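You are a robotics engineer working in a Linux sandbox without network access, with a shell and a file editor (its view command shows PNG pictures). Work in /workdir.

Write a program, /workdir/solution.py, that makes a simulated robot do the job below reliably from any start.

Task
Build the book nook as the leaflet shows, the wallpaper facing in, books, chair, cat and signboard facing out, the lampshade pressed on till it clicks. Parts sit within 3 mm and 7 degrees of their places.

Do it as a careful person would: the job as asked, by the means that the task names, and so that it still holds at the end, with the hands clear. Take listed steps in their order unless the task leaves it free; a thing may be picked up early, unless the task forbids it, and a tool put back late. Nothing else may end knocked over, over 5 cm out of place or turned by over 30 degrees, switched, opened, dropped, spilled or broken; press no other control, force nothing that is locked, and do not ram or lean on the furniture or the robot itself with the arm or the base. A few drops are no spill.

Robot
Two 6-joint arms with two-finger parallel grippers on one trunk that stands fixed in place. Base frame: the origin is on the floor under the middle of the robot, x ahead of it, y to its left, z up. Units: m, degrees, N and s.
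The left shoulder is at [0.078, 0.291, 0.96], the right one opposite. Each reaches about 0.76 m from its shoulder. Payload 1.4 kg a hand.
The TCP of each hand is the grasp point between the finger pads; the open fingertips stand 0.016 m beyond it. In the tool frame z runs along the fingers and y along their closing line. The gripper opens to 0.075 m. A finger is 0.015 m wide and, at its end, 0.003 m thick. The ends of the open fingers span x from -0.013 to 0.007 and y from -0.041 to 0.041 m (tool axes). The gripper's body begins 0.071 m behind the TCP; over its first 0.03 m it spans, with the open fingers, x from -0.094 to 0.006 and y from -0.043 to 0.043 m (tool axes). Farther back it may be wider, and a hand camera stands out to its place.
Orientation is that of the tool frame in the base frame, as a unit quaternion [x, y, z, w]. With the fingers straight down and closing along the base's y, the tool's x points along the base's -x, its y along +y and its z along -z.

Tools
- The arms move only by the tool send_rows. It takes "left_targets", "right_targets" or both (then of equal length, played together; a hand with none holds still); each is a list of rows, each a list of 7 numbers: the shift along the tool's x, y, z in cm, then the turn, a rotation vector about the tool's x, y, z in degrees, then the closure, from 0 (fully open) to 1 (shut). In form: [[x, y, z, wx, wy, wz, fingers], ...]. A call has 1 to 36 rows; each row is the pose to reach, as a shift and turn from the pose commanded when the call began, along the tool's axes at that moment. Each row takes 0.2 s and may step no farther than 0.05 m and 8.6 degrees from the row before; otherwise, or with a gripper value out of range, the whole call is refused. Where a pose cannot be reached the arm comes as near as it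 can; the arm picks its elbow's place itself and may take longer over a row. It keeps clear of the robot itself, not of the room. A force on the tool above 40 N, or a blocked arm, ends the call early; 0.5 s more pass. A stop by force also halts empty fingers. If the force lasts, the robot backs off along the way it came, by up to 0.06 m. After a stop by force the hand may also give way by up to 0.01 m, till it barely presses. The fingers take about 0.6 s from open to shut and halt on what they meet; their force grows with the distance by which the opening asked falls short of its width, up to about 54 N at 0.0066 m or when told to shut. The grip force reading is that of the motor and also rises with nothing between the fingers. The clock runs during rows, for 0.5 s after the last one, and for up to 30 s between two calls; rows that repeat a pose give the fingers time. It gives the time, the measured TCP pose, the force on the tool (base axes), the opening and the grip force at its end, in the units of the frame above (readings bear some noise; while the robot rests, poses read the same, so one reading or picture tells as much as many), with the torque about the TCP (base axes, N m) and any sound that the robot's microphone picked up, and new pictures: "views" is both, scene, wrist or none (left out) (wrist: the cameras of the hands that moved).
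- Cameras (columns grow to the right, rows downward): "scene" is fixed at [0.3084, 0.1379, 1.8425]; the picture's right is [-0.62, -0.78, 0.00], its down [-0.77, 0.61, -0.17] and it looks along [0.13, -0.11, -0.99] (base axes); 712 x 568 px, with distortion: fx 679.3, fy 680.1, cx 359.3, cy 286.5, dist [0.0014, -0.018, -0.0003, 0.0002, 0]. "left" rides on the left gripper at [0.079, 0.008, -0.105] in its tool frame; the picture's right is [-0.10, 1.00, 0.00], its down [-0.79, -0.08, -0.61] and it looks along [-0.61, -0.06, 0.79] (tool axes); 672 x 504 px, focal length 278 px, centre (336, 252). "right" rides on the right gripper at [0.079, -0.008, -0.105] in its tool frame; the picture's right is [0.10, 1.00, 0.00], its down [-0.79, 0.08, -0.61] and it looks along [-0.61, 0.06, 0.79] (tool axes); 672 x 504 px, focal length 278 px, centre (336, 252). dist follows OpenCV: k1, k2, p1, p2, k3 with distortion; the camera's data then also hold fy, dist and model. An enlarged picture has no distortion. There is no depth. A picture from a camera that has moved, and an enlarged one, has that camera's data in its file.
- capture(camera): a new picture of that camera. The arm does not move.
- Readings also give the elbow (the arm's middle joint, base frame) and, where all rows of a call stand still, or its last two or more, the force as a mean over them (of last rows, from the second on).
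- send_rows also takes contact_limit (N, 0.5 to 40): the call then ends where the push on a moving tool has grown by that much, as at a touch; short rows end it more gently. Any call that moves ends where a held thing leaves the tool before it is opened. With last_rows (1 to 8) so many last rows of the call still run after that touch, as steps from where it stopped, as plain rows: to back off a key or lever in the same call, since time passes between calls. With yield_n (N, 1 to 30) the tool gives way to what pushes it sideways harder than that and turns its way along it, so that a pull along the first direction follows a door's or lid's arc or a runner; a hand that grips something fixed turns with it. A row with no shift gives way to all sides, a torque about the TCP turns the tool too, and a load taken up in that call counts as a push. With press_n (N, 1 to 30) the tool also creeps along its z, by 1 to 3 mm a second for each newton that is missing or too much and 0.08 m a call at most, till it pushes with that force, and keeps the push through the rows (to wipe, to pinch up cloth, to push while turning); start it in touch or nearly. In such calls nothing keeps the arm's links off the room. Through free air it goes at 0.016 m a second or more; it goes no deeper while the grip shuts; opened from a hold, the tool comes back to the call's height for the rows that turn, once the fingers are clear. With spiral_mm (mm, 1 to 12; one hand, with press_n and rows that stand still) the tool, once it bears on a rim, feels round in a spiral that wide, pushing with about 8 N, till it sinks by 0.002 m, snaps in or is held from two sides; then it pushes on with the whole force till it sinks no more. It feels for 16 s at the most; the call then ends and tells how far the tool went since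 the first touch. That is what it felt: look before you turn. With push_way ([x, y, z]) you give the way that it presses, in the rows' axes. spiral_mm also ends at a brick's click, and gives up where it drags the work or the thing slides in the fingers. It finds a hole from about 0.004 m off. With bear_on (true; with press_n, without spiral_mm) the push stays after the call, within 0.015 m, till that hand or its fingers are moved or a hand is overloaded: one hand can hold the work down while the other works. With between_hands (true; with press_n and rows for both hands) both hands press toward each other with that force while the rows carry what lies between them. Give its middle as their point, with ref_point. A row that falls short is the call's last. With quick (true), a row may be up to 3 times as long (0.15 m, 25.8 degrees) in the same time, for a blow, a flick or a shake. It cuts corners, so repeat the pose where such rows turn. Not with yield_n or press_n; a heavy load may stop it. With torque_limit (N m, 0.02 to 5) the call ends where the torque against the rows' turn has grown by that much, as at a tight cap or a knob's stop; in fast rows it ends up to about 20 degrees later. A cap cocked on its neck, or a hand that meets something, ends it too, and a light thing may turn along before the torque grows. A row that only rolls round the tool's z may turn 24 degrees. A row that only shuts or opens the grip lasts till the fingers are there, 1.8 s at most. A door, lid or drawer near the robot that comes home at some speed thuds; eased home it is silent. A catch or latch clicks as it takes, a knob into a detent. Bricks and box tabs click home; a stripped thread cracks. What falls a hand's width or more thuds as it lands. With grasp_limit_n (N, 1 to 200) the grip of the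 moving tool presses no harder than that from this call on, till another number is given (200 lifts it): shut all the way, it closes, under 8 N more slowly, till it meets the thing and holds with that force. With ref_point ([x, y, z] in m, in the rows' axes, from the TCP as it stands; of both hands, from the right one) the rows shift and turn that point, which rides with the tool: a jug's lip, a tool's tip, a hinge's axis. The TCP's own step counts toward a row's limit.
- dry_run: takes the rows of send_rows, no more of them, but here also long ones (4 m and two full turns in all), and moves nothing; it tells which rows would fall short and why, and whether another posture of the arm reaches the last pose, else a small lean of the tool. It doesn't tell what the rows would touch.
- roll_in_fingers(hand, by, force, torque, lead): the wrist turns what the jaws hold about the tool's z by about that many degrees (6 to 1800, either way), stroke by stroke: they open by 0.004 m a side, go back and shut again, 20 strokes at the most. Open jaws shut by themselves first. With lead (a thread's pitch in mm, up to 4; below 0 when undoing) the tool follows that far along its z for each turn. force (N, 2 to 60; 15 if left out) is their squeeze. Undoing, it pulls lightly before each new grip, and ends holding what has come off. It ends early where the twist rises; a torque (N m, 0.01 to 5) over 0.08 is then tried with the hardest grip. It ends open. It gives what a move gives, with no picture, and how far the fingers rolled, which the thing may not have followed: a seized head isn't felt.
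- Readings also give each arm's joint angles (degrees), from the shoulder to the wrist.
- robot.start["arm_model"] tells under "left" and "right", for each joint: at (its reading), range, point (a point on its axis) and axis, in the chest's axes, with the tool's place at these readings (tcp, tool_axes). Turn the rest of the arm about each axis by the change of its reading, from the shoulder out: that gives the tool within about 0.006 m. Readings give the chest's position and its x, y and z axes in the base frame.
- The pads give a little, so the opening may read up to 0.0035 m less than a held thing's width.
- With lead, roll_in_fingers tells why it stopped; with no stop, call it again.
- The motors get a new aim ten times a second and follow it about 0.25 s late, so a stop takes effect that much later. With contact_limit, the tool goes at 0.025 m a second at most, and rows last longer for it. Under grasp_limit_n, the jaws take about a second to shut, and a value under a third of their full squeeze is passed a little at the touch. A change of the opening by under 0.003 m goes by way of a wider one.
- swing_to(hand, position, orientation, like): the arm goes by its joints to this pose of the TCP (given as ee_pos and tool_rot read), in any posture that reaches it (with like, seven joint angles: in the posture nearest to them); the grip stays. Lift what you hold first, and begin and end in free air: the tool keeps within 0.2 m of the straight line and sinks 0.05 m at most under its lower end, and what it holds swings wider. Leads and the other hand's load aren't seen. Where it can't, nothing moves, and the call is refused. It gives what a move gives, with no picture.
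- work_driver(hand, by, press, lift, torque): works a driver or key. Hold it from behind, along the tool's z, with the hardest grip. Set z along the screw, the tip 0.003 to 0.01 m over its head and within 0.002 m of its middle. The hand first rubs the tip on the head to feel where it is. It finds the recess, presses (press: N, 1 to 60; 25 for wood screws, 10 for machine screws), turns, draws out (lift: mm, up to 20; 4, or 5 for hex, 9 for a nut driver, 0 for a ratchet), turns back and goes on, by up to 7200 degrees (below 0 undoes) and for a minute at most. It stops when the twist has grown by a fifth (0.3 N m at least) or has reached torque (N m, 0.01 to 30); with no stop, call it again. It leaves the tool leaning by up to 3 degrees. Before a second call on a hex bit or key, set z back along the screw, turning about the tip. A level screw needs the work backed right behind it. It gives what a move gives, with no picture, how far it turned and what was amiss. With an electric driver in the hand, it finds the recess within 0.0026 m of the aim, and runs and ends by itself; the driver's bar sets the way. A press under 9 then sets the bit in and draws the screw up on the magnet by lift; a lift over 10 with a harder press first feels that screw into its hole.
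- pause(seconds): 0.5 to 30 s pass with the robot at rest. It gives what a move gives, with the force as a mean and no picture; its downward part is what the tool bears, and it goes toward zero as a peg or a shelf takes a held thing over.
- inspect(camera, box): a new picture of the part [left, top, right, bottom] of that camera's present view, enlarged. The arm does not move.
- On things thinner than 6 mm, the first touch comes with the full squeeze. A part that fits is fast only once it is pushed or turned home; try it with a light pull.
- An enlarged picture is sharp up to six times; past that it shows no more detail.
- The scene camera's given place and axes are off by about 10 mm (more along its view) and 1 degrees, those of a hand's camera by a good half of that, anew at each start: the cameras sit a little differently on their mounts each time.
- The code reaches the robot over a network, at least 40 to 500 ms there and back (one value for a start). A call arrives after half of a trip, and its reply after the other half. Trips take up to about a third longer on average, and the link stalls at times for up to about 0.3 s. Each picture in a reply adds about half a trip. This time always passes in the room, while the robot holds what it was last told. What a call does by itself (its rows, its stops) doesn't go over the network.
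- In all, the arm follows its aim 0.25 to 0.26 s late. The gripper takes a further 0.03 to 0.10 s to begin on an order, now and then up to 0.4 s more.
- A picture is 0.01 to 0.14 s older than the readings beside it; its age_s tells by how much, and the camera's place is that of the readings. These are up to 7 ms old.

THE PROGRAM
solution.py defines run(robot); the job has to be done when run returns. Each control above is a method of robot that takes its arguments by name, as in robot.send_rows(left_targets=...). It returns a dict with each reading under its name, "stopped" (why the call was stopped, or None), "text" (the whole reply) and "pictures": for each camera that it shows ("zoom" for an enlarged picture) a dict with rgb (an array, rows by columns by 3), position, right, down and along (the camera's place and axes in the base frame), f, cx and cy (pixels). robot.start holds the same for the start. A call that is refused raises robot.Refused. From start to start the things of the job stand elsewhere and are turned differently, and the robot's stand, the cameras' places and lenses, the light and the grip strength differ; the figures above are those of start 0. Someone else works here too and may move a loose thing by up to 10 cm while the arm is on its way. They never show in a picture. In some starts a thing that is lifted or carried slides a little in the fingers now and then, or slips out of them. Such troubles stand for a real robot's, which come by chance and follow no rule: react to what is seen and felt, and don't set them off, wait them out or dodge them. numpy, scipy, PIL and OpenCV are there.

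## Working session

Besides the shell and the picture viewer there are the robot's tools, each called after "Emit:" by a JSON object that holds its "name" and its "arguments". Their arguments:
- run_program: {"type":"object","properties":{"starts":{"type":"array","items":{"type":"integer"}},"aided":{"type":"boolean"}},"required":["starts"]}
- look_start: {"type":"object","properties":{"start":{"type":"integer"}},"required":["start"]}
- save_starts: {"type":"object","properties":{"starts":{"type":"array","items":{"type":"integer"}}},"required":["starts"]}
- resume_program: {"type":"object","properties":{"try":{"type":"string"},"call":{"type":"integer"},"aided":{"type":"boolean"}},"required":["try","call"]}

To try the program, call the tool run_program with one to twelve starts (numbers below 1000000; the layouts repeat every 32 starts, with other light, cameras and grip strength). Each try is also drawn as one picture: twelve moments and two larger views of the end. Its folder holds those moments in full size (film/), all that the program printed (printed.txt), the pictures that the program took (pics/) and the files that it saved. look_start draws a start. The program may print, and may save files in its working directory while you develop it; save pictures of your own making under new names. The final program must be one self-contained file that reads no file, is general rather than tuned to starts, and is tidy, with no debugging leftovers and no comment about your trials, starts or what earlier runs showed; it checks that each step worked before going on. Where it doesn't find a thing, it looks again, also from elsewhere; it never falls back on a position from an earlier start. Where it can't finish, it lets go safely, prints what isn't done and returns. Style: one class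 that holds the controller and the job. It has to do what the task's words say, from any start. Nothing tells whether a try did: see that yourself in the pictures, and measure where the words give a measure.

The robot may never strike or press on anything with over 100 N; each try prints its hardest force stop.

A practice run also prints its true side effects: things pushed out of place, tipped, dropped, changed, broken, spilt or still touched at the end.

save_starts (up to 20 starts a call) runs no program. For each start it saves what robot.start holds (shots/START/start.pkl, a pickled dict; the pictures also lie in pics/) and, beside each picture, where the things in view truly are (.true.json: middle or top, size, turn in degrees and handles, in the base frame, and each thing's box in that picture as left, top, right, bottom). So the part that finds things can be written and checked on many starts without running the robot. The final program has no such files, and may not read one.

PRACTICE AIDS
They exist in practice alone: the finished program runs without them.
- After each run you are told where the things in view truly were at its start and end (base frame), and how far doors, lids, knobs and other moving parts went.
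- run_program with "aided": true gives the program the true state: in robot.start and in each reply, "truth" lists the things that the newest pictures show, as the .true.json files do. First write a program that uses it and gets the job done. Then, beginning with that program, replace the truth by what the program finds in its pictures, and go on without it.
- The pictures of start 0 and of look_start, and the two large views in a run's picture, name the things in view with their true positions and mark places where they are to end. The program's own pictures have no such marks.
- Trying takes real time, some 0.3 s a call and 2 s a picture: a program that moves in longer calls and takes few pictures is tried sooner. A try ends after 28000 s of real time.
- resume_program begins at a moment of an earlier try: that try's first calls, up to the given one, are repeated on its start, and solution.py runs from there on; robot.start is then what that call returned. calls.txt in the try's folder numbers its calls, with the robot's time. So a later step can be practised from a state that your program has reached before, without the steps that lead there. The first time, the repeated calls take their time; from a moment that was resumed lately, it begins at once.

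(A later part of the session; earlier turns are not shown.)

```bash
cd /workdir; cat src/job.py | sed -n 760,1090p
```

```text
            extras = extras[:, np.argmin(costs[some] + np.minimum(extras, 4).sum(0))]
            options = [(self.take_cost(one), k) for k, one in enumerate(near) if extras[k] > 4]
            return near[min(options)[1]] if options else None

    def bring_out(self, part, waiting=()):
        """Takes a part to a handy spot; or first one of the parts that hinder that."""
        other = self.take_cost(part) > DETOUR and self.hindrance(part)
        if other and other not in waiting:
            return self.bring_out(other, [*waiting, part])
        self.stow(part, self.choose_spot(part)[1])

    def stow(self, part, spot):
        if spot is None:
            raise Trouble(f"the {part.name} is out of reach")
        _, arm, k = self.transfer(part, spot, skewed=True)
        self.take(arm, part, k)
        self.lift(arm, part)
        angles = np.array([0, -13, 13, -26, 26])
        self.set_down(arm, around(spot, [0], [0], angles), np.abs(angles) / 13)

    def slide(self, board, handle, goal):
        """Slides the floor plate or a rack over the table, holding it by a handle that stands on it."""
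        costs = self.slide_costs(handle, [goal @ inv(board.pose)] @ handle.pose, self.bodies([handle]))[:, 0]
        side, k = np.unravel_index(np.argmin(costs), costs.shape)
        if costs[side, k] == np.inf:
            raise Trouble(f"the {board.name} is out of reach")
        arm, place = self.arms[side], handle.relative
        self.take(arm, handle, k)
        if handle is not board:
            board.put(arm, handle.relative @ inv(place), spread(2, 1, 1, 1))
        try:
            self.drag(arm, board, goal)
        finally:
            board.hand_over(None)
            if handle is not board:
                handle.put(board, place, spread(0.4, 0.2, 1, 0.3))
            board.settle()
            self.let_go(arm, None if handle is board else board)
        self.sight(arm, board)

    def drag(self, arm, board, goal):
        """Draws a held board to a pose in stages, as long as its handle stays upright."""
        start, way = board.pose, to_vector(inv(board.pose) @ goal)
        stages = math.ceil(max(np.linalg.norm(way[:3]) / 0.045, abs(way[5]) / (18 * RAD), 1))
        for stage in range(1, stages + 3):
            self.push(arm, board, [(board.pose, 1), (blend(start, goal, min(stage / stages, 1)), 1)], step=0.006)
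            self.relax(arm)
            board.loosen(spread(2, 1, 1.5, 2))
            view = self.picture(arm, self.outline(arm, board, arm.load))
            if not all(self.see(arm, view, thing, spread(15, 0, 4, 8)) for thing in dict.fromkeys((board, arm.load))):
                return
            if not is_off(board.pose, goal, 5, 3) or tilt_of(arm.load.pose) > 5 * RAD:
                return

    # ------------------------------------------------------------ mounting

    def above(self, arm, place, height):
        """The held part's pose at a height on its way down to a place."""
        return arm.descent(place @ inv(arm.load.relative), place[:3, 3])(height) @ place

    def line_up(self, arm, part, place, height):
        """Brings the held part to a height above a place, coming down anew until it is close enough."""
        for attempt in range(3):
            if attempt:
                self.go(arm, self.above(arm, place(), height + 12 * MM) @ inv(part.relative))
            self.go(arm, self.above(arm, place(), height) @ inv(part.relative), 0.007)
            self.look(arm, part)
            miss = part.pose[:3, 3] - place()[:3, 3]
            if np.linalg.norm(miss[:2]) < 1.8 * MM and miss[2] > height - 3 * MM:
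                return

    def onto_pegs(self, arm, part, seat):
        """Lowers a part over its pegs."""
        self.line_up(arm, part, seat, (PEG + 5) * MM)
        self.push(arm, part, [(self.above(arm, seat(), (PEG + 1.5) * MM), 0), (seat(), 0), (seat(), 3)])

    def into_slots(self, arm, part, seat):
        """Sets a plate down aslant just short of its slots, draws it across ever harder till it drops in, and rights it."""
        side, foot = part.kind.outward, (0, 0, -TAB * MM)

        def at(*where):
            return seat() @ slanted(side, *where)

        def push(*stations, **manner):
            self.push(arm, part, stations, foot, 1.2 * MM, **manner)
            return apply(inv(seat()) @ part.pose, foot) * (1, side, 1) - foot

        self.line_up(arm, part, lambda: at(-2, TAB, 6), 5 * MM)
        push((self.above(arm, at(-2, TAB, 6), 1.5 * MM), 0), (at(-2, 8, 6), 1))
        across = side * seat()[:3, 1]
        for pull, swing in zip((0.7, 1.4, 2.1, 2.8, 3.5), itertools.cycle((2, -2))):
            if push((at(2, 8, 6, swing), pull * across - 1.5 * UP), yielding=across, onward=True)[1] > 6 * MM:
                return
            if push((at(2, 6, 6, -swing), 0.5 * across - 2.5 * UP), onward=True)[2] < 6.3 * MM:
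                push((at(2, 1, 0, 1), 2), (at(0, 0, -0.5), 4), (at(0, 0, 0), 4), onward=True)
                return

    def onto_tabs(self, arm, part, seat):
        """Draws the low end of a slanting beam inward over one wall's tab, and then the other end over the other's.

        Outward the walls tip along with the beam. The one that leans more comes first, and is righted on the way.
        """
        wall = max(map(self.things.get, part.kind.on), key=lambda wall: wall.leaning)
        side, out = np.sign(apply(inv(seat()), wall.pose[:3, 3])[0]), max(wall.leaning, 0) / MM

        def at(inward, height, slant):
            tab = apply(inv(seat()) @ wall.pose, (0, -wall.leaning, WALL * MM))[0]
            return seat() @ shift(tab - side * inward * MM, 0, height * MM) @ turn(1, side * slant * RAD) @ shift(-side * 75 * MM)

        self.line_up(arm, part, lambda: at(-out - 3, 8, 4), 5 * MM)
        self.push(arm, part, [(at(-out - 3, 5, 4), 1), (at(5, 4, 4), 1.5), (at(3, 2, 3), 1.5)], (side * 75 * MM, 0, 0), 1.2 * MM)
        for _ in range(3):
            self.push(arm, part, [(at(3, 2, 3.5), 0.5), (at(3, 2, 1), 1.5), (at(-6, 2, 0), 2), (at(2, 0, 0), 3), (at(0, 0, 0), 4)],
                      (-side * 25 * MM, 0, 0), 0.8 * MM)
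            first, second = apply(inv(seat()) @ part.pose, [(side * 75 * MM, 0, 0), (-side * 75 * MM, 0, 0)])[:, 2]
            if first > 6 * MM or second < 4 * MM:
                return

    def click(self, arm, part):
        """Presses the lampshade harder and harder till it clicks."""
        seat = part.pose
        for force in (8, 12, 16, 20):
            if not arm.snapped:
                self.push(arm, part, [(seat, force)])
        self.relax(arm)

    def insert(self, arm, part, seat):
        """Works the held part into a seat, trying again a little aside; tells whether it has gone in."""
        beam, wall = part.name.endswith("beam"), part.name.endswith("wall")
        turned = part.kind.turns[self.easiest(arm, seat() @ part.kind.turns)]
        way = self.into_slots if part.name in RACKED else self.onto_tabs if beam else self.onto_pegs
        before = shift(y=13 * MM * wall) @ turned
        self.travel(arm, self.above(arm, seat() @ before, part.kind.depth + 17 * MM) @ inv(part.relative))
        seen = self.look(arm, part)
        for attempt, offset in enumerate((0, 0, 0, 1.5, -1.5, 0, 3, -3)):
            if (attempt in (2, 5) or not attempt and not seen) and not self.leaving:
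                self.watch(part)
            aside = shift(*offset * MM * unit(arm.pose[:3, int(beam)] * (1, 1, 0)))
            way(arm, part, lambda: aside @ seat() @ turned)
            self.relax(arm)
            self.floor.loosen(spread(0.4, 0, 0, 0.2))
            self.look(arm, part)
            *miss, height = apply(inv(seat()), part.pose[:3, 3])
            height += np.inf if math.hypot(*miss) > 5 * MM else 0
            if part.name == "lampshade" and height < 3.7 * MM:
                self.click(arm, part)
            if arm.snapped if part.name == "lampshade" else height < (2.5 * MM if beam else 0.45 * part.kind.depth):
                return True
            self.go(arm, shift(z=16 * MM) @ arm.pose)
        self.go(arm, self.above(arm, seat() @ before, part.kind.depth + 17 * MM) @ inv(part.relative))
        return False

    def mount(self, arm, part):
        """Sets the held part into its seat and lets go of it."""
        if not (arm.snapped and part.name == "lampshade" or self.insert(arm, part, lambda: self.seat(part))):
            raise Trouble(f"the {part.name} does not go into its seat")
        self.let_go(arm, self.floor)
        self.approve(arm, part)

    def put_back(self, arm):
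        """Returns a held plate, which cannot stand on the table, to its slots in the rack."""
        if arm.load and arm.load.name in RACKED:
            name, x, y = RACKED[arm.load.name]
            rack, self.leaving = self.things[name], True
            if not (rack.known and self.insert(arm, arm.load, lambda: rack.pose @ shift(x * MM, y * MM))):
                raise Trouble(f"the {arm.load.name} does not go into its rack")
            self.let_go(arm, rack)

    def put_aside(self, arm):
        if arm.load:
            self.set_down(arm, *self.spots(arm.load))

    def right(self, wall):
        """Pushes the top of the leaning window wall upright with one finger; the other passes before the back beam."""
        kind, gap = wall.kind, 0.06
        tools = self.seat(wall) @ shift(y=(PLY / 2 + 1.2) * MM - gap / 2, z=4 * MM) @ kind.holds
        back = shift(*self.seat(wall)[:3, 1] * (wall.leaning + 4 * MM))
        costs = room_costs(self.arms[0], back @ tools, np.full(len(tools), gap), self.bodies([wall]))[0]
        costs = costs + kind.costs + [reach_costs(arm, back, tools) for arm in self.arms]
        side, k = np.unravel_index(np.argmin(costs), costs.shape)
        self.rightings += 1
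        if costs[side, k] < np.inf:
            arm, hold = self.arms[side], inv(self.seat(wall)) @ tools[k]
            self.travel(arm, shift(z=self.rise(tools[k], wall) + 9 * MM) @ back @ tools[k], gap)
            self.sight(arm, wall)
            for place in (back, np.eye(4), back, shift(z=self.rise(tools[k], wall) + 9 * MM) @ back):
                self.go(arm, place @ self.seat(wall) @ hold, 0.004)
            wall.loosen(PLAY)
            self.sight(arm, wall)

    def approve(self, arm, part):
        """Checks that a part has stayed in its seat, if need be in a second view from elsewhere."""
        free, fast = bool(part.kind.symmetry), arm.snapped and part.name == "lampshade"
        turned = min(part.kind.turns, key=lambda T: abs(yaw_of(inv(part.pose) @ self.seat(part) @ T)))
        for again in (False, True):
            part.put(self.floor, inv(self.floor.pose) @ self.seat(part) @ turned, spread(0.5, 0.15, 0.5, 0.8 * free + 0.05))
            arm = again and self.face(part) or arm
            view = self.picture(arm, self.outline(arm, part), 90)
            self.see(arm, view, self.floor, spread(4, 0, 0, 2))
            seen = self.see(arm, view, part, spread(3, 3, 5, 5 * free), enough=0.5)
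            miss = to_vector(inv(self.floor.pose @ part.kind.seat @ turned) @ part.pose)
            part.seated = fast or seen and np.linalg.norm(miss[:3]) < 2.5 * MM and np.linalg.norm(miss[3:5 + free]) < 5 * RAD
            if part.seated:
                self.troubles = 0
                return
        raise Trouble(f"the {part.name} is not in its seat", None if seen else part)

    # ------------------------------------------------------------ the order of work

    def prepare(self):
        """One step toward having the floor plate in easy reach and all parts where they can be had later."""
        if self.site is None:
            self.home = self.rack.pose
            self.site = self.choose_site()
            self.berth = self.choose_berth(self.things["window wall"], self.site)[1]
        if is_off(self.floor.pose, self.site, 12, 6):
            options = [(*self.choose_spot(thing), thing) for thing in self.in_lane(self.site) if thing in self.parts]
            if not options:
                return self.slide(self.floor, self.floor, self.site)
            cost, spot, part = min(options, key=lambda option: option[0])
            if cost == np.inf:
                raise Trouble("there is no room for the floor plate")
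            return self.stow(part, spot)
        for part in self.parts:
            if not part.parent and self.hold_costs(part, part.pose, self.outlook(part, self.floor.pose)).min() > DETOUR:
                if self.take_cost(part) < DETOUR or self.hindrance(part):
                    return self.bring_out(part)
                if self.shift_rack(part):
                    return None
        self.ready = True

    def shift_rack(self, part):
        """Slides the wall rack if that makes this part easier to have, and tells whether it did."""
        if self.slides == MOST_SLIDES:
            return False
        berth = self.choose_berth(part, self.site, 8 if part.parent else 25)[1]
        if not is_off(self.rack.pose, berth, 8, 5):
            return False
        self.slides += 1
        self.slide(self.rack, self.things["clock wall"], berth)
        return True

    def askew(self):
        wall = self.things["window wall"]
        return wall.seated and wall.leaning > 3.5 * MM and self.rightings < MOST_RIGHTINGS

    def step(self):
        """Does the next thing that has to be done."""
        part = next((part for part in self.parts if not part.seated), None)
        for one in [self.floor] + self.parts:
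            if not one.known:
                raise Trouble(f"the {one.name} cannot be found")
        for arm in self.arms:
            if arm.load:
                keep_on = arm.load is part and self.ready and (part.name in RACKED or self.troubles % 3 or arm.snapped)
                return self.mount(arm, part) if keep_on else self.put_aside(arm)
        if self.askew():
            return self.right(self.things["window wall"])
        if self.unsure:
            return self.examine(self.things[min(self.unsure)])
        if not self.ready:
            return self.prepare()
        self.site = self.floor.pose
        cost, arm, k = self.transfer(part, self.seat(part))
        astray = part.name == "clock wall" and is_off(self.rack.pose, self.home, 44, 26)
        if part.parent is self.rack and (astray or cost > DETOUR) and self.shift_rack(part):
            return None
        if cost > DETOUR + 2 and not part.parent:
            if self.take_cost(part) > DETOUR and self.hindrance(part):
                return self.bring_out(part)
            detour, spot = self.choose_spot(part)
            if detour + 3 < cost:
                return self.stow(part, spot)
        if cost == np.inf:
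            raise Trouble(f"the {part.name} is out of reach")
        self.take(arm, part, k)
        self.lift(arm, part)
        self.mount(arm, part)

    def recover(self):
        """Backs off after a trouble and finds out how things stand."""
        for thing in self.lost:
            thing.hand_over(None)
        for arm in self.arms:
            arm.load = None if arm.load in self.lost else arm.load
            if not arm.parked:
                self.go(arm, shift(z=20 * MM) @ arm.pose)
        self.review()

    def work(self):
        """Goes on step by step till all parts sit, or till troubles keep coming with no headway."""
        troubled = False
        for _ in range(MOST_STEPS):
            if self.troubles > MOST_TROUBLES or all(part.seated for part in self.parts) and not self.askew():
                return
            try:
                if troubled:
                    self.recover()
                troubled = False
                self.step()
            except (Trouble, self.robot.Refused) as trouble:
                print("Trouble:", trouble)
                self.troubles, troubled = self.troubles + 1, True
                self.lost |= {getattr(trouble, "lost", None)} - {None}

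    def finish(self):
        """Sets down what a hand still holds, takes both hands clear and tells how far the job has got."""
        for arm, action in itertools.product(self.arms, (self.put_back, self.put_aside, self.park)):
            arm.load = None if arm.load in self.lost else arm.load
            try:
                action(arm)
            except (Trouble, self.robot.Refused) as trouble:
                print("Trouble:", trouble)
        left = [part.name for part in self.parts if not part.seated]
        print(f"Not done: {', '.join(left)}." if left else "The book nook is built.")

    def build(self):
        try:
            self.get_to_know()
            self.work()
        except (Trouble, self.robot.Refused) as trouble:
            print("Trouble:", trouble)
        self.finish()


def run(robot):
    BookNook(robot).build()
```

```bash
cd /workdir; cat src/arm.py src/belief.py
```

```text
# ---------------------------------------------------------------- the arms

SHOULDER, UPPER, FOREARM, FOREARM_RISE, WRIST = 0.02, 0.264, 0.245, 0.06, 0.0737
HAND = np.array([0.044, 0, 0.1666])
OPEN = 0.075
STIFFNESS = np.array([80, 80, 80, 10, 10, 10])
ROW = np.array([100, 100, 100, 1 / RAD, 1 / RAD, 1 / RAD])


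def eased(count):
    """Shares of a way that begins and ends slowly."""
    shares = np.arange(1, count + 1) / count
    return shares - 0.45 * np.sin(2 * math.pi * shares) / (2 * math.pi)


def finger_shape(gap):
    """The two fingers as the hand's camera sees them, in the tool frame."""
    levels = [(16, -5.6, -0.4, 2.2), (-9.5, -27.3, 0.2, 6.9), (-42, -59.6, 2.9, 20.2)]
    rings = [np.array([(x, gap / MM / 2 + y, z) for x in (back, 6.5) for y in ys]) for z, back, *ys in levels]
    shape = Shape([Solid(np.r_[a, b] * (1, side, 1), BLACK) for side in (-1, 1) for a, b in zip(rings, rings[1:])])
    real = shape.edges[:, :2, 2].max(1) - np.minimum(shape.edges[:, :2, 2].min(1), 0) > 5 * MM
    shape.edges, shape.crease = shape.edges[real], np.zeros(real.sum(), bool)
    return shape


PALM = Shape([box((-97, 8), (-66, 66), (-88, -43), BLACK, False),
              lathe([(30, -197), (30, -88)], UNKNOWN, (-44, 0), 8, False),
              box((-125, -15), (-30, 30), (-197, -137), UNKNOWN, False)])


class Arm:
    """What is known of an arm: its kinematics, its readings, the pose it was told and the pose it is believed to have."""

    def __init__(self, start, side, belief):
        self.side, self.belief = side, belief
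        left = side == "left"
        self.signs = np.array([-1, 1, 1, 1, -1, -1.0]) if left else np.ones(6)
        self.base = np.array([0.06, 0.3 if left else -0.3, 0.96])
        ends = np.array(start["arm_model"][side]["range"]).T
        self.limits = np.sort([self.own_angles(end) for end in ends], axis=0)
        self.keys = [side + " joints", side + " slop"]
        self.eye_keys = self.keys + [side + " eye"]
        self.forget()
        self.angles = self.own_angles(start[side + "_joint angles"])
        self.slack, self.closure, self.load, self.held_gap = np.zeros(3), 0.0, None, 0.0
        self.pressing, self.adrift, self.snapped = None, False, False
        self.rest = np.array([0.045, 0.535, 1.02, 94 * RAD, 0.05]) * ((1, 1, 1, 1, 1) if left else (1, -1, 1, -1, 1))
        self.lag, self.friction = np.zeros(6), np.array([0.2, 0.55, 0.55, 0.35, 0.2, 0.2]) * RAD
        self.note(start)
        self.aim, self.lens, self.balance = self.forward(self.angles), View(start["pictures"][side]), None
        self.mount = inv(self.aim) @ self.lens.given

    def forget(self):
        """Back to what is known beforehand of the joints' offsets, sag and backlash and of the camera's mount."""
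        self.belief.reset(self.side + " joints", np.r_[np.full(6, 2 * RAD), np.full(3, 0.03), np.full(3, 0.15 * RAD),
                                                       np.full(3, 0.5 * MM)])
        self.belief.reset(self.side + " slop", np.full(6, 0.12 * RAD))
        self.belief.reset(self.side + " eye", spread(6, 6, 0.6, 0.6))

    def own_angles(self, reading):
        return (np.array(reading)[[0, 1, 3, 4, 5, 6]] - (0, 0, 0, 0, 90, 0)) * RAD * self.signs

    def forward(self, q):
        pitches = np.cumsum(q[1:4])
        s, c = np.sin(pitches), np.cos(pitches)
        out = SHOULDER + UPPER * s[0] + FOREARM * s[1] - FOREARM_RISE * c[1] + WRIST * s[2]
        up = UPPER * c[0] + FOREARM * c[1] + FOREARM_RISE * s[1] + WRIST * c[2]
        T = turn(2, q[0]) @ turn(1, pitches[2]) @ turn(0, q[4]) @ turn(2, q[5])
        T[:3, 3] = self.base + (out * math.cos(q[0]), out * math.sin(q[0]), up) + T[:3, :3] @ HAND
        return T

    def solve(self, poses):
        """Joint angles for one or many poses, and the room that is left: to the joints' ends and to full stretch."""
        R = poses[..., :3, :3]
        wrist = poses[..., :3, 3] - R @ HAND - self.base
        azimuth = np.arctan2(wrist[..., 1], wrist[..., 0])
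        c, s = np.cos(azimuth)[..., None], np.sin(azimuth)[..., None]
        out, side = c * R[..., 0, :] + s * R[..., 1, :], c * R[..., 1, :] - s * R[..., 0, :]
        pitch = np.arctan2(out[..., 2], R[..., 2, 2]) % (2 * math.pi)
        r = np.hypot(wrist[..., 0], wrist[..., 1]) - SHOULDER - WRIST * np.sin(pitch)
        h = wrist[..., 2] - WRIST * np.cos(pitch)
        lower = math.hypot(FOREARM, FOREARM_RISE)
        bend = np.arccos(np.clip((r * r + h * h - UPPER ** 2 - lower ** 2) / (2 * UPPER * lower), -1, 1))
        shoulder = np.arctan2(r, h) - np.arctan2(lower * np.sin(bend), UPPER + lower * np.cos(bend))
        elbow = bend + math.atan2(FOREARM_RISE, FOREARM)
        q = np.stack([azimuth, shoulder, elbow, pitch - shoulder - elbow, -np.arcsin(np.clip(side[..., 2], -1, 1)),
                      np.arctan2(side[..., 0], side[..., 1])], -1)
        return q, np.minimum(q - self.limits[0], self.limits[1] - q).min(-1), UPPER + lower - np.hypot(r, h)

    def error(self, q):
        """How far the links stand from the motors' readings, by the joints' offsets and their sag."""
        values = self.belief[self.side + " joints"]
        fore = q[..., 1] + q[..., 2]
        wrist = 0.1 * np.sin(fore + q[..., 3])
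        elbow = wrist + 1.6 * (FOREARM * np.sin(fore) - FOREARM_RISE * np.cos(fore))
        none = np.zeros_like(fore)
        sag = np.stack([none, elbow + 0.69 * np.sin(q[..., 1]), elbow, wrist, none, none], -1)
        return values[:6] + sag * np.r_[0, values[6:9], 0, 0]

    @property
    def pose(self):
        values = self.belief[self.side + " joints"]
        q = self.angles + self.error(self.angles) + self.belief[self.side + " slop"]
        q[[0, 4, 5]] += values[9:12] * self.slack
        T = self.forward(q)
        T[:3, 3] += values[12:]
        return T

    @property
    def camera(self):
        return self.pose @ self.mount @ from_vector(self.belief[self.side + " eye"])

    @property
    def bodies(self):
        at = self.pose
        return [Body(finger_shape(self.gap), at), Body(PALM, at)]

    @property
    def parked(self):
        return math.dist(self.pose[:3, 3], self.rest[:3]) < 0.06

    @property
    def fence(self):
        """A tall body around the whole arm and onward, seen from above."""
        out = turn(2, self.angles[0])[:3, :3]
        links = self.base + np.array([(x, y, 0) for x in (0, 0.9) for y in (-0.06, 0.06)]) @ out.T
        points = np.r_[links, apply(self.pose, np.r_[palm_cloud(0.03), finger_cloud(0.03)])][:, :2] / MM
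        outline = points[ConvexHull(points).vertices]
        return Body(Shape([Solid([(x, y, z) for x, y in outline for z in (700, 1500)], UNKNOWN, False)]), np.eye(4))

    def motor_angles(self, poses):
        """The readings at which the tool will truly have these poses, if it goes there from where it is."""
        values, slop = self.belief[self.side + " joints"], self.belief[self.side + " slop"]
        q = self.solve(shift(*-values[12:]) @ poses)[0]
        q = q - self.error(q - self.error(q))
        q -= slop * np.exp(-np.abs(q - self.angles) / (2 * RAD))
        step = (q - self.angles)[..., [0, 4, 5]] - values[9:12] * self.slack
        q[..., [0, 4, 5]] -= values[9:12] * np.clip(self.slack + step / (0.1 * RAD), -1, 1)
        return q

    def note(self, reply):
        """Takes the readings of a reply."""
        self.gap = reply[self.side + "_finger_gap"]
        self.snapped |= any(sound in reply["text"].partition("heard")[2] for sound in ("snap", "click"))
        self.locate(pose(Rotation.from_quat(reply[self.side + "_tool_rot"]).as_matrix(), reply[self.side + "_ee_pos"]))

    def locate(self, tool):
        """Takes the tool's pose as the motors read it."""
        angles = self.solve(tool)[0]
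        step, self.angles = angles - self.angles, angles
        self.slack = np.clip(self.slack + step[[0, 4, 5]] / (0.1 * RAD), -1, 1)
        kept = np.exp(-np.abs(step) / (2 * RAD) - min(0.1, np.abs(step).max() / (2 * RAD)))
        self.belief.fade(self.side + " slop", kept, 0.12 * RAD * np.sqrt(1 - kept ** 2))

    def lead(self, q, coming_from):
        """By how much the joints' aims must lead on the way to these angles, for their friction."""
        return self.lag + self.friction * np.clip((q - coming_from) / (0.12 * RAD), -1, 1)

    def bend(self, q, force, point):
        """By how much more they must lead to push with this force, at a point given in the tool's frame."""
        slope = [(apply(self.forward(q + 1e-5 * way), point) - apply(self.forward(q), point)) / 1e-5 for way in np.eye(6)]
        return np.array(slope) @ force / STIFFNESS

    def learn_lag(self, coming_from):
        """After a move through free air, the joints that went far tell how much they trail their aim."""
        way = self.angles - coming_from
        miss = (self.solve(self.aim)[0] - self.angles - self.lag - self.friction * np.sign(way))
        miss = np.where(np.abs(way) > 0.5 * RAD, np.clip(miss, -RAD, RAD), 0)
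        self.lag = np.clip(self.lag + 0.2 * miss, -0.8 * RAD, 0.8 * RAD)
        self.friction = np.clip(self.friction + 0.2 * miss * np.sign(way), 0.1 * RAD, 1.2 * RAD)

    def descent(self, tool, point):
        """A function of the height: the motion up from this pose along which no lifting joint comes to stick.

        To that end the hand pitches a little, about a point that rises straight.
        """
        out = turn(2, self.solve(tool)[0][0])[:3, 0]

        def raised(rate, height):
            return shift(*point + height * UP) @ from_vector(np.r_[0, 0, 0, rate * height * np.cross(UP, out)]) @ shift(*-point)

        rates = np.linspace(-0.2, 0.2, 17) * RAD / MM
        here, aside, *above = self.solve(np.array([np.eye(4), shift(*out * MM)] + [raised(rate, 6 * MM) for rate in rates]) @ tool)[0]
        moving = (np.abs(above - here) / (np.abs(aside - here) + 0.15 * RAD))[:, 1:4].min(1)
        return functools.partial(raised, rates[np.argmax(np.minimum(moving, 2.5) - 3 * np.abs(rates) * MM / RAD)])


class SceneCamera:
    """What is known of the fixed camera."""

    def __init__(self, start, belief):
        self.side, self.belief, self.eye_keys = "scene", belief, ["scene eye"]
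        self.lens, self.balance = View(start["pictures"]["scene"]), None
        self.forget()

    def forget(self):
        self.belief.reset("scene eye", spread(10, 16, 1, 1))

    @property
    def camera(self):
        return self.lens.given @ from_vector(self.belief["scene eye"])


# ---------------------------------------------------------------- what is known of the places

def slight(T):
    """Shift and rotation vector of a pose that is nearly none."""
    return np.array([*T[:3, 3], (T[2, 1] - T[1, 2]) / 2, (T[0, 2] - T[2, 0]) / 2, (T[1, 0] - T[0, 1]) / 2])


def spread(level, height, tilt, yaw):
    """Six deviations from millimetres and degrees."""
    return np.array([level * MM, level * MM, height * MM, tilt * RAD, tilt * RAD, yaw * RAD])


def as_root(deviations):
    """The root of a covariance, from itself or from six independent deviations."""
    return np.diag(deviations) if np.ndim(deviations) == 1 else deviations


class Belief:
    """One Kalman filter over the errors of the arms, the cameras and the things' poses, in named blocks."""

    def __init__(self):
        self.blocks, self.mean, self.covariance = {}, np.zeros(0), np.zeros((0, 0))

    def __getitem__(self, key):
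        return self.mean[self.blocks[key]]

    def reset(self, key, deviations):
        if key not in self.blocks:
            self.blocks[key] = slice(len(self.mean), len(self.mean) + len(deviations))
            self.mean = np.pad(self.mean, (0, len(deviations)))
            self.covariance = np.pad(self.covariance, (0, len(deviations)))
        self.fade(key, np.zeros(len(deviations)), deviations)

    def fade(self, key, kept, deviations):
        """Keeps these shares of a block's values and adds new errors of these sizes."""
        block, root = self.blocks[key], as_root(deviations)
        self.mean[block] *= kept
        self.covariance[block] *= np.reshape(kept, (-1, 1))
        self.covariance[:, block] *= kept
        self.covariance[block, block] += root @ root.T

    def linear(self, function, keys):
        """A pose that depends on these blocks, and its derivative in its own frame."""
        T = function()
        back, slope = inv(T), np.zeros((6, len(self.mean)))
        for key in set(keys):
            for i in range(self.blocks[key].start, self.blocks[key].stop):
                self.mean[i] += 1e-5
                slope[:, i] = slight(back @ function()) / 1e-5
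                self.mean[i] -= 1e-5
        return T, slope

    def variance(self, slope):
        return slope @ self.covariance @ slope.T

    def replace(self, key, slope):
        """Makes a block the error of a pose with this derivative."""
        block, cross, own = self.blocks[key], slope @ self.covariance, self.variance(slope)
        self.mean[block] = 0
        self.covariance[block], self.covariance[:, block] = cross, cross.T
        self.covariance[block, block] = own

    def learn(self, slope, information, pull):
        """Takes in a measurement, given as its information matrix and that matrix times its value."""
        cross = self.covariance @ slope.T
        gain = cross @ np.linalg.inv(np.eye(len(slope)) + information @ slope @ cross)
        self.mean += gain @ pull
        self.covariance -= gain @ information @ cross.T
        self.covariance = (self.covariance + self.covariance.T) / 2


class Thing:
    """A thing of the kit where it is believed to be: on the table, on another thing or in a hand."""

    def __init__(self, kind, belief):
        self.kind, self.name, self.shape, self.belief = kind, kind.name, kind.shape, belief
        self.parent, self.local, self.seated = None, None, False
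        self.mishaps = np.zeros((2, len(kind.holds)))
        belief.reset(self.name, np.ones(6))

    @property
    def known(self):
        return self.local is not None and getattr(self.parent, "known", True)

    @property
    def keys(self):
        return [self.name] + (self.parent.keys if self.parent else [])

    @property
    def relative(self):
        return self.local @ from_vector(self.belief[self.name])

    @property
    def pose(self):
        return self.parent.pose @ self.relative if self.parent else self.relative

    @property
    def body(self):
        return Body(self.shape, self.pose, self.name)

    @property
    def leaning(self):
        """How far a wall's top stands behind its foot."""
        return -WALL * MM * self.relative[2, 1]

    def put(self, parent, local, deviations):
        """Starts afresh from a pose in the parent's frame."""
        self.parent, self.local = parent, local
        self.belief.reset(self.name, deviations)

    def hand_over(self, parent):
        """Changes the parent, and keeps the pose and all that is known of it."""
        local, slope = self.belief.linear(lambda: inv(parent.pose) @ self.pose if parent else self.pose,
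                                          self.keys + (parent.keys if parent else []))
        self.parent, self.local = parent, local
        self.belief.replace(self.name, slope)

    def loosen(self, deviations):
        self.belief.fade(self.name, np.ones(6), deviations)

    def in_grip(self, *deviations):
        """How millimetres along and degrees about the tool's axes, at the finger pads, move the held thing."""
        pad = inv(self.relative) @ shift(*PAD)
        axes = np.block([[pad[:3, :3], np.cross(pad[:3, 3], pad[:3, :3].T).T], [np.zeros((3, 3)), pad[:3, :3]]])
        return axes * deviations * np.repeat((MM, RAD), 3)

    def settle(self):
        """Takes the thing to stand on the table, under the place where it is."""
        at = self.pose
        self.put(None, upright(*at[:2, 3], TABLE_Z - self.shape.low[2], yaw_of(at)),
                 spread(2, 0.3, 0.05, 2 if self.kind.symmetry else 0.05))
```

```bash
cd /workdir; cat src/kit.py
```

```text
# ---------------------------------------------------------------- the kit, in mm; the front of a part is its -y

TABLE_Z = 0.74
PLY, SLOT, TAB, PEG, BOARD, SHELF, WALL = 4.9, 5.4, 9.0, 4.5, 15.0, 30.0, 120.0
MAT, OAK, BIRCH, CHAR, CUT = (125, 150, 120), (210, 155, 87), (215, 175, 118), (38, 30, 22), (85, 65, 50)
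BRASS, WALNUT, OCHRE, BLACK = (115, 95, 25), (82, 60, 43), (160, 115, 42), (30, 30, 30)
FLOOR_PEGS = [(-56, 43), (-20, 43), (56, 42), (10, 14), (30, 14), (-28, -8), (20, -28)]


def peg(x, y, z, paint=(190, 150, 100)):
    return lathe([(2.5, z), (2.5, z + 2.4), (1.9, z + 3.8), (0.8, z + PEG)], paint, (x, y), 12)


def coat(ground, axis, side, *areas, rest=None):
    """Paint with convex areas of other colours on the faces that look to this side of an axis."""
    def paint(points, normals):
        colour = np.tile(np.array(ground, float), (len(points), 1))
        flat = np.delete(points, axis, axis=1)
        for line, shade in areas:
            way, to = np.diff(line, axis=0), flat[:, None] - line[:-1]
            colour[(way[:, 0] * to[..., 1] >= way[:, 1] * to[..., 0]).all(1)] = shade
        away = normals[:, axis] * side < 0.5
        colour[away] = ground if rest is None else rest(normals[away])
        return colour
    return paint


def plywood(ground=(150, 115, 70), *areas):
    return coat(ground, 1, -1, *areas, rest=lambda n: np.where(n[:, 1:2] > 0.5, (150, 115, 70), CUT))


def plate(outline, paint):
    return Solid([(x, y, z) for x, z in outline for y in (-PLY / 2, PLY / 2)], paint)


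def mirrored(outline):
    return [(side * x, z) for x, z in outline for side in (-1, 1)]


def tab(x, width, z=0.0, length=-TAB):
    end = z + length
    half = [(width / 2, z), (width / 2, end - math.copysign(1.3, length)), (width / 2 - 1.3, end)]
    return plate(np.array(mirrored(half)) + (x, 0), plywood())


def rounded(width, low, high, radius):
    corners = ((1, high - radius), (-1, high - radius), (-1, low + radius), (1, low + radius))
    line = [(side * (width / 2 - radius) + radius * math.cos(a), z + radius * math.sin(a))
            for k, (side, z) in enumerate(corners) for a in (k + np.arange(5) / 4) * math.pi / 2]
    return np.array(line + line[:1])


def cushion(xs, ys, zs, radius=3.1):
    a = np.radians([0, 30, 60, 90])
    ways = np.array([(math.cos(u) * math.cos(v), math.sin(u) * math.cos(v), math.sin(v)) for u in a for v in a])
    return Solid(np.concatenate([(x, y, z) + radius * (ways - 1) * (i, j, k) for x, i in zip(xs, (-1, 1))
                                 for y, j in zip(ys, (-1, 1)) for z, k in zip(zs, (-1, 1))]), OCHRE)


def tube(path, radius, paint):
    ball = radius * unit(np.array([way for way in np.ndindex(3, 3, 3) if way != (1, 1, 1)]) - 1.0)
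    return [Solid(np.r_[ball + (a[0], 0, a[1]), ball + (b[0], 0, b[1])], paint) for a, b in zip(path, path[1:])]


def board(length, width, colour, areas=(), pegs=()):
    """A floor plate or rack: a dark cut edge over a paler base."""
    xs, ys = (-length / 2, length / 2), (-width / 2, width / 2)
    top = box(xs, ys, (-10, 0), coat(colour, 2, 1, *areas, rest=lambda n: CHAR))
    solids = [top, box(xs, ys, (-BOARD, -10), UNKNOWN, False)] + [peg(x, y, 0) for x, y in pegs]
    return Shape(solids, *([marks([line for line, _ in areas], 2, 0, 1)] if areas else []))


def floor_shape():
    red = (187, 76, 61)
    rug = [(ellipse(7, -10, 46 - inset, 36 - inset), colour) for inset, colour in
           ((0, red), (4.1, (245, 220, 160)), (5.8, red), (9.5, (85, 105, 105)), (12.4, red))]
    slots = [(x, 60, 20.9, SLOT) for x in (-40, 40)] + [(x, y, SLOT, 20.9) for x in (-75, 75) for y in (-35, 35)]
    slots += [(-50, -46, 16.9, SLOT), (20, -60, 12.9, SLOT), (56, -60, 12.9, SLOT)]
    return board(170, 140, OAK, rug + [(rectangle(*slot), CHAR) for slot in slots], FLOOR_PEGS)


def shelf_shape(colour, pegs):
    books = rectangle(0, 17.05, 51, 19.9)
    case = box((-28, 28), (-9.95, 9.95), (0, SHELF), coat(colour, 1, -1, (books, UNKNOWN)))
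    return Shape([case] + [peg(x, 0, SHELF) for x in pegs], marks([books], 1, -9.95, -1))


def turned(colour, *profiles, top=None, sides=24):
    return Shape([lathe(profile, colour, sides=sides) for profile in profiles] + ([top] if top else []))


def chair_shape():
    return Shape([box((-18.1, 18.1), (-15, 15), (0, 5.5), (60, 42, 30)), cushion((-17, 17), (8.2, 16.1), (5.5, 42)),
                  cushion((-12.1, 12.1), (-16, 9.2), (5.5, 16)), cushion((-19.1, -12.1), (-15, 12.3), (5.5, 25.2)),
                  cushion((12.1, 19.1), (-15, 12.3), (5.5, 25.2))])


def plant_shape():
    return Shape([lathe([(6.75, 0), (8.4, 11.2), (7.5, 11.9)], (105, 60, 38)),
                  lathe([(6, 12), (8.3, 15.6), (8.3, 19.1), (7.2, 21.2), (3.5, 24.3)], (80, 120, 60), sides=16)])


def teapot_shape():
    china = (185, 188, 172)
    belly = lathe([(6.8, 0), (8.45, 5), (8, 9.9), (5, 13.5), (2, 16.1)], china)
    return Shape([belly] + tube([(-7, 4), (-11.8, 5), (-11.8, 11), (-6, 12)], 1, china)
                 + tube([(7, 5), (11, 7), (12.7, 12.2)], 1.3, china))


def wall_shape(width, tabs, paper, frame, inner, top_tabs=(-45, 45)):
    areas = [(rectangle(0, 17, width + 2, 36), (65, 45, 25)), frame, inner]
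    solids = [plate(rectangle(0, 60, width, 120), plywood(paper, *areas))]
    solids += [tab(x, 20) for x in (-tabs, tabs)] + [tab(x, 14, 120, 8) for x in top_tabs]
    return Shape(solids, marks([[(-width / 2, 35), (width / 2, 35)], frame[0], inner[0]], 1, -PLY / 2, -1))


def sign_shape():
    ink, lines = (38, 32, 42), [rounded(96 - 2 * inset, inset, 26 - inset, 4.2 - inset / 2) for inset in (1.45, 2.5)]
    face = plate(rounded(96, 0, 26, 4.2), plywood(ink, (lines[0], (130, 110, 70)), (lines[1], ink)))
    return Shape([face, tab(0, 30)], marks(lines, 1, -PLY / 2, -1))


def railing_shape():
    paint = plywood((125, 102, 65))
    bars = [(0, 2.6, 56, 5.2), (0, 23.6, 56, 5)] + [(x, 13.15, 5, 15.9) for x in (-13, 0, 13)]
    bars += [(x, 13.15, 4.5, 15.9) for x in (-25.75, 25.75)]
    return Shape([plate(rectangle(*bar), paint) for bar in bars] + [tab(x, 12) for x in (-18, 18)])


def cat_shape():
    belly = np.maximum(ellipse(0, 8, 5.1, 9), (-9, 0))
    paint = plywood((150, 92, 35), (belly, (150, 138, 112)))
    body = mirrored([(11.9, 0), (13.5, 8.2), (12.9, 13.9), (10.5, 20), (6.2, 24.5)])
    head = mirrored([(6.2, 24.5), (8.3, 27), (8.9, 29.8), (8.2, 35.9), (3.2, 37.3)])
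    ears = [[(8.2 * side, 35.9), (8 * side, 41.9), (3.2 * side, 37.3)] for side in (-1, 1)]
    return Shape([plate(outline, paint) for outline in [body, head] + ears] + [tab(0, 16)],
                 marks([belly[np.r_[-10:0, 1:43]]], 1, -PLY / 2, -1))


def beam_shape():
    slots = [rectangle(x, 0, 5.5, 15.2) for x in (-75, 75)] + [rectangle(0, 0, 31, 5.5)]
    paint = coat((125, 90, 70), 2, 1, *[(slot, UNKNOWN) for slot in slots], rest=lambda n: (60, 42, 32))
    return Shape([box((-85, 85), (-12, 12), (0, 8.8), paint)], marks(slots, 2, 8.8, 1))


def leaflet_shape():
    card = [(x, y + back, z) for x in (-210, 210) for y, z in ((0, 0), (148.5, 257.2)) for back in (0, 2)]
    prop = [(x, y, z) for x in (-208, 208) for y, z in ((5, 0), (175, 0), (150, 250))]
    return Shape([Solid(card, (215, 215, 195)), Solid(prop, UNKNOWN, False)])


PAD, TIP = np.array([-1.5, 0, 11]) * MM, np.array([3.5, 0, 15.5]) * MM
FINGER_END = np.array([[6.5, 0, 16], [-6, 0, 16]]) * MM
LEANS = (-22.5, -15, -7.5, 0, 7.5, 15, 22.5, 30, 37.5, 43, 47, 50, 53)
DETOUR = 7.0
ALONG, ACROSS, AROUND = (0, 180), (90, 270), range(0, 360, 15)
LIFT = (np.eye(4), shift(z=28 * MM))


def slanted(side, across, height, slant, swing=0.0):
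    """A plate off its seat toward one side and leaning that way, with the ends of its tabs at this place."""
    return (shift(0, side * across * MM, (height - TAB) * MM) @ turn(2, swing * RAD) @ turn(0, -side * slant * RAD)
            @ shift(z=TAB * MM))


def grips(point, width, headings=AROUND, skews=(0,), pad=PAD, extra=0.0, lowest=1.5):
    """Ways to take a part at a point where it is this wide. A skewed hand turns the part as it shuts."""
    return [SimpleNamespace(point=np.array(point) * MM, width=width * MM, heading=heading, skew=skew, pad=pad,
                            cost=extra, lowest=min(lowest, point[2]) * MM) for heading in headings for skew in skews]


def peg_grips():
    pairs = [(np.array(a), np.array(b)) for a, b in itertools.combinations(FLOOR_PEGS, 2) if 30 < math.dist(a, b) < 55]
    return [grip for a, b in pairs for grip in grips((*(a + b) / 2, 0), math.dist(a, b) + 5,
            math.atan2(*(b - a)[::-1]) / RAD + np.array(ACROSS), pad=TIP, extra=np.linalg.norm(a + b) / 80)]


class Kind:
    """A thing of the kit: its shape, the hand's poses to hold it, and its seat (x, y, z, turn) on the floor plate.

    Symmetry is how many of its turns look the same, 0 for a round part. Depth is how far it sinks into its seat.
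    Holds of one family leave the part in the hand in the same way.
    """

    def __init__(self, name, shape, ways=(), seat=(0, 0, 0, 0), on=(), symmetry=1, depth=PEG):
        self.name, self.shape, self.on, self.symmetry, self.depth = name, shape, on, symmetry, depth * MM
        self.seat = upright(*np.array(seat[:3]) * MM, seat[3] * RAD)
        self.turns = np.array([turn(2, a * RAD) for a in range(0, 360, 360 // symmetry if symmetry else 15)])
        self.cloud, self.outward = shape_cloud(shape), 1 if name.endswith("wall") else -1
        self.way_in = LIFT + ((slanted(self.outward, 4, 9, 8.5),) if depth == TAB else ())
        self.grips, holds, families, spans, costs = [], [], [], [], []
        for grip, lean in itertools.product(ways, LEANS):
            hold = tool_pose(grip.point, (grip.heading + grip.skew) * RAD, lean * RAD) @ shift(*-grip.pad)
            hold[2, 3] += max(0, grip.lowest - apply(hold, FINGER_END)[:, 2].min())
            self.grips.append(grip)
            holds.append(hold)
            costs.append(grip.cost + ((lean - 12) / 25) ** 2)
            families.append((*grip.point, grip.width, lean, grip.heading % (360 / symmetry) if symmetry else 0))
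            x, y, z = apply(inv(hold), self.cloud).T
            between = (x < 10 * MM) & (x > 0.9 * np.minimum(z, 0) - 24 * MM)
            spans.append(round(2 * np.abs(y[between]).max(), 3) if grip.skew else grip.width)
        self.holds, self.spans, self.costs = np.array(holds), np.array(spans), np.array(costs)
        self.skews = np.array([abs(grip.skew) / 8 for grip in self.grips])
        self.square = self.skews == 0
        self.coarse = self.square & np.array([grip.heading % 30 != 15 for grip in self.grips], bool)
        self.families = np.unique(np.array(families), axis=0, return_inverse=True)[1].ravel() if ways else None

    def by_family(self, costs):
        """The least of the holds' costs in each family, along the last axis."""
        order = np.argsort(self.families, kind="stable")
        return np.minimum.reduceat(costs[..., order], np.flatnonzero(np.diff(self.families[order], prepend=-1)), -1)


def kit():
    """The leaflet, the two racks, the floor plate and then the parts in the leaflet's order."""
    skews = (0, -13, 13, -26, 26)
    shelf = grips((0, 0, 21), 20, ALONG, skews) + grips((0, 0, 21), 56, ACROSS, skews, extra=0.3)
    chair = grips((0, 0, 17), 38.2, ACROSS, skews) + grips((0, 0, 12), 32, ALONG, skews, extra=1)
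    wall = [grip for x in (0, -25, 25) for grip in grips((x, 0, 107), PLY, ALONG, extra=abs(x) / 50)]
    lamp = turned(BRASS, [(9.8, 0), (9.8, 5.4), (4.45, 9)], [(4.45, 9), (4.45, 29.7)],
                  [(4.45, 29.7), (5.95, 34), (5.95, 47.5), (4.45, 52)], [(4.45, 52), (4.45, 62)],
                  top=peg(0, 0, 62, BRASS))
    shade = turned((205, 185, 135), [(13.7, 0), (13.3, 5), (9.2, 19.1)], sides=32)
    stool = turned((52, 98, 90), [(9.1, 0), (10.5, 12), (8, 15)])
    leg = turned(WALNUT, [(9.9, 0), (9.9, 5.6), (4.45, 9.1)], [(4.45, 9.1), (4.45, 11.3)],
                 [(4.45, 11.3), (6.5, 13.7), (6.5, 24)], top=peg(0, 0, 24))
    disc = turned((195, 155, 100), [(16.2, 0), (17, 8.6)], top=peg(0, 0, 8.6), sides=32)
    window = wall_shape(144, 40, (125, 115, 85), (rectangle(33, 77, 46, 62), (40, 30, 22)),
                        (rectangle(33, 77, 40.4, 56.4), (80, 100, 115)), ())
    picture = wall_shape(125, 35, (35, 70, 45), (rectangle(-6.5, 78.8, 40, 42.5), (130, 85, 30)),
                         (rectangle(-6.5, 78.8, 34.6, 37.1), (130, 120, 95)))
    clock = wall_shape(125, 35, (115, 48, 36), (ellipse(0, 82, 16, 16), (45, 35, 25)),
                       (ellipse(0, 82, 13.6, 13.6), (170, 170, 145)))
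    beam, side_walls = (beam_shape(), grips((0, 0, 7), 24, ALONG, lowest=3.2)), ("picture wall", "clock wall")
    teapot = grips((0, 0, 9), 16.9, [heading for heading in AROUND if not 50 < heading % 180 < 130])
    return [
        Kind("leaflet", leaflet_shape()),
        Kind("wall rack", board(160, 120, BIRCH)),
        Kind("small rack", board(260, 50, BIRCH)),
        Kind("floor", floor_shape(), peg_grips()),
        Kind("red shelf", shelf_shape((130, 52, 45), (-18, 18)), shelf, (-38, 43, 0, 0)),
        Kind("green shelf", shelf_shape((52, 92, 56), (-18, 18)), shelf, (-38, 43, SHELF, 0), ["red shelf"]),
        Kind("blue shelf", shelf_shape((48, 66, 102), (0,)), shelf, (-38, 43, 2 * SHELF, 0), ["green shelf"]),
        Kind("pot plant", plant_shape(), grips((0, 0, 13), 17), (-38, 43, 3 * SHELF, 0), ["blue shelf"], 0),
        Kind("lamp stand", lamp, grips((0, 0, 40), 11.9), (56, 42, 0, 0), symmetry=0),
        Kind("lampshade", shade, grips((0, 0, 6), 27), (56, 42, 62, 0), ["lamp stand"], 0),
        Kind("armchair", chair_shape(), chair, (20, 14, 0, 0)),
        Kind("footstool", stool, grips((0, 0, 11), 21), (20, -28, 0, 0), symmetry=0),
        Kind("table leg", leg, grips((0, 0, 19), 13), (-28, -8, 0, 0), symmetry=0),
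        Kind("table disc", disc, grips((0, 0, 7), 34), (-28, -8, 24, 0), ["table leg"], 0),
        Kind("teapot", teapot_shape(), teapot, (-28, -8, 32.6, 0), ["table disc"]),
        Kind("railing", railing_shape(), grips((0, 0, 18), PLY, ALONG), (38, -60, 0, 0), depth=TAB),
        Kind("cat", cat_shape(), grips((0, 0, 24), PLY, ALONG), (-50, -46, 0, 0), depth=TAB),
        Kind("window wall", window, wall, (0, 60, 0, 0), depth=TAB),
        Kind("picture wall", picture, wall, (-75, 0, 0, 90), depth=TAB),
        Kind("clock wall", clock, wall + grips((0, 0, 107), PLY, ALONG, skews[1:], extra=2 * DETOUR), (75, 0, 0, -90), depth=TAB),
        Kind("back beam", *beam, (0, 45, 120, 0), side_walls, 2, 8),
        Kind("front beam", *beam, (0, -45, 120, 0), side_walls, 2, 8),
        Kind("signboard", sign_shape(), grips((0, 0, 16), PLY, ALONG), (0, -45, 128.8, 0), ["front beam"], depth=TAB),
    ]


RACKED = {"clock wall": ("wall rack", 0, -42), "picture wall": ("wall rack", 0, 0), "window wall": ("wall rack", 0, 42),
          "signboard": ("small rack", -70, 0), "railing": ("small rack", 35.5, 0), "cat": ("small rack", 107.5, 0)}
BACKDROP = Body(Shape([box((-200, 1400), (-1000, 1200), (600, 660), MAT, False)]), np.eye(4))
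ROBOT_STAND = Body(Shape([box((-100, 175), (-430, 430), (700, 850), UNKNOWN, False)]
                         + [lathe([(102, 850), (102, 1250)], UNKNOWN, (60, y), 12, False) for y in (-300, 300)]), np.eye(4))
```

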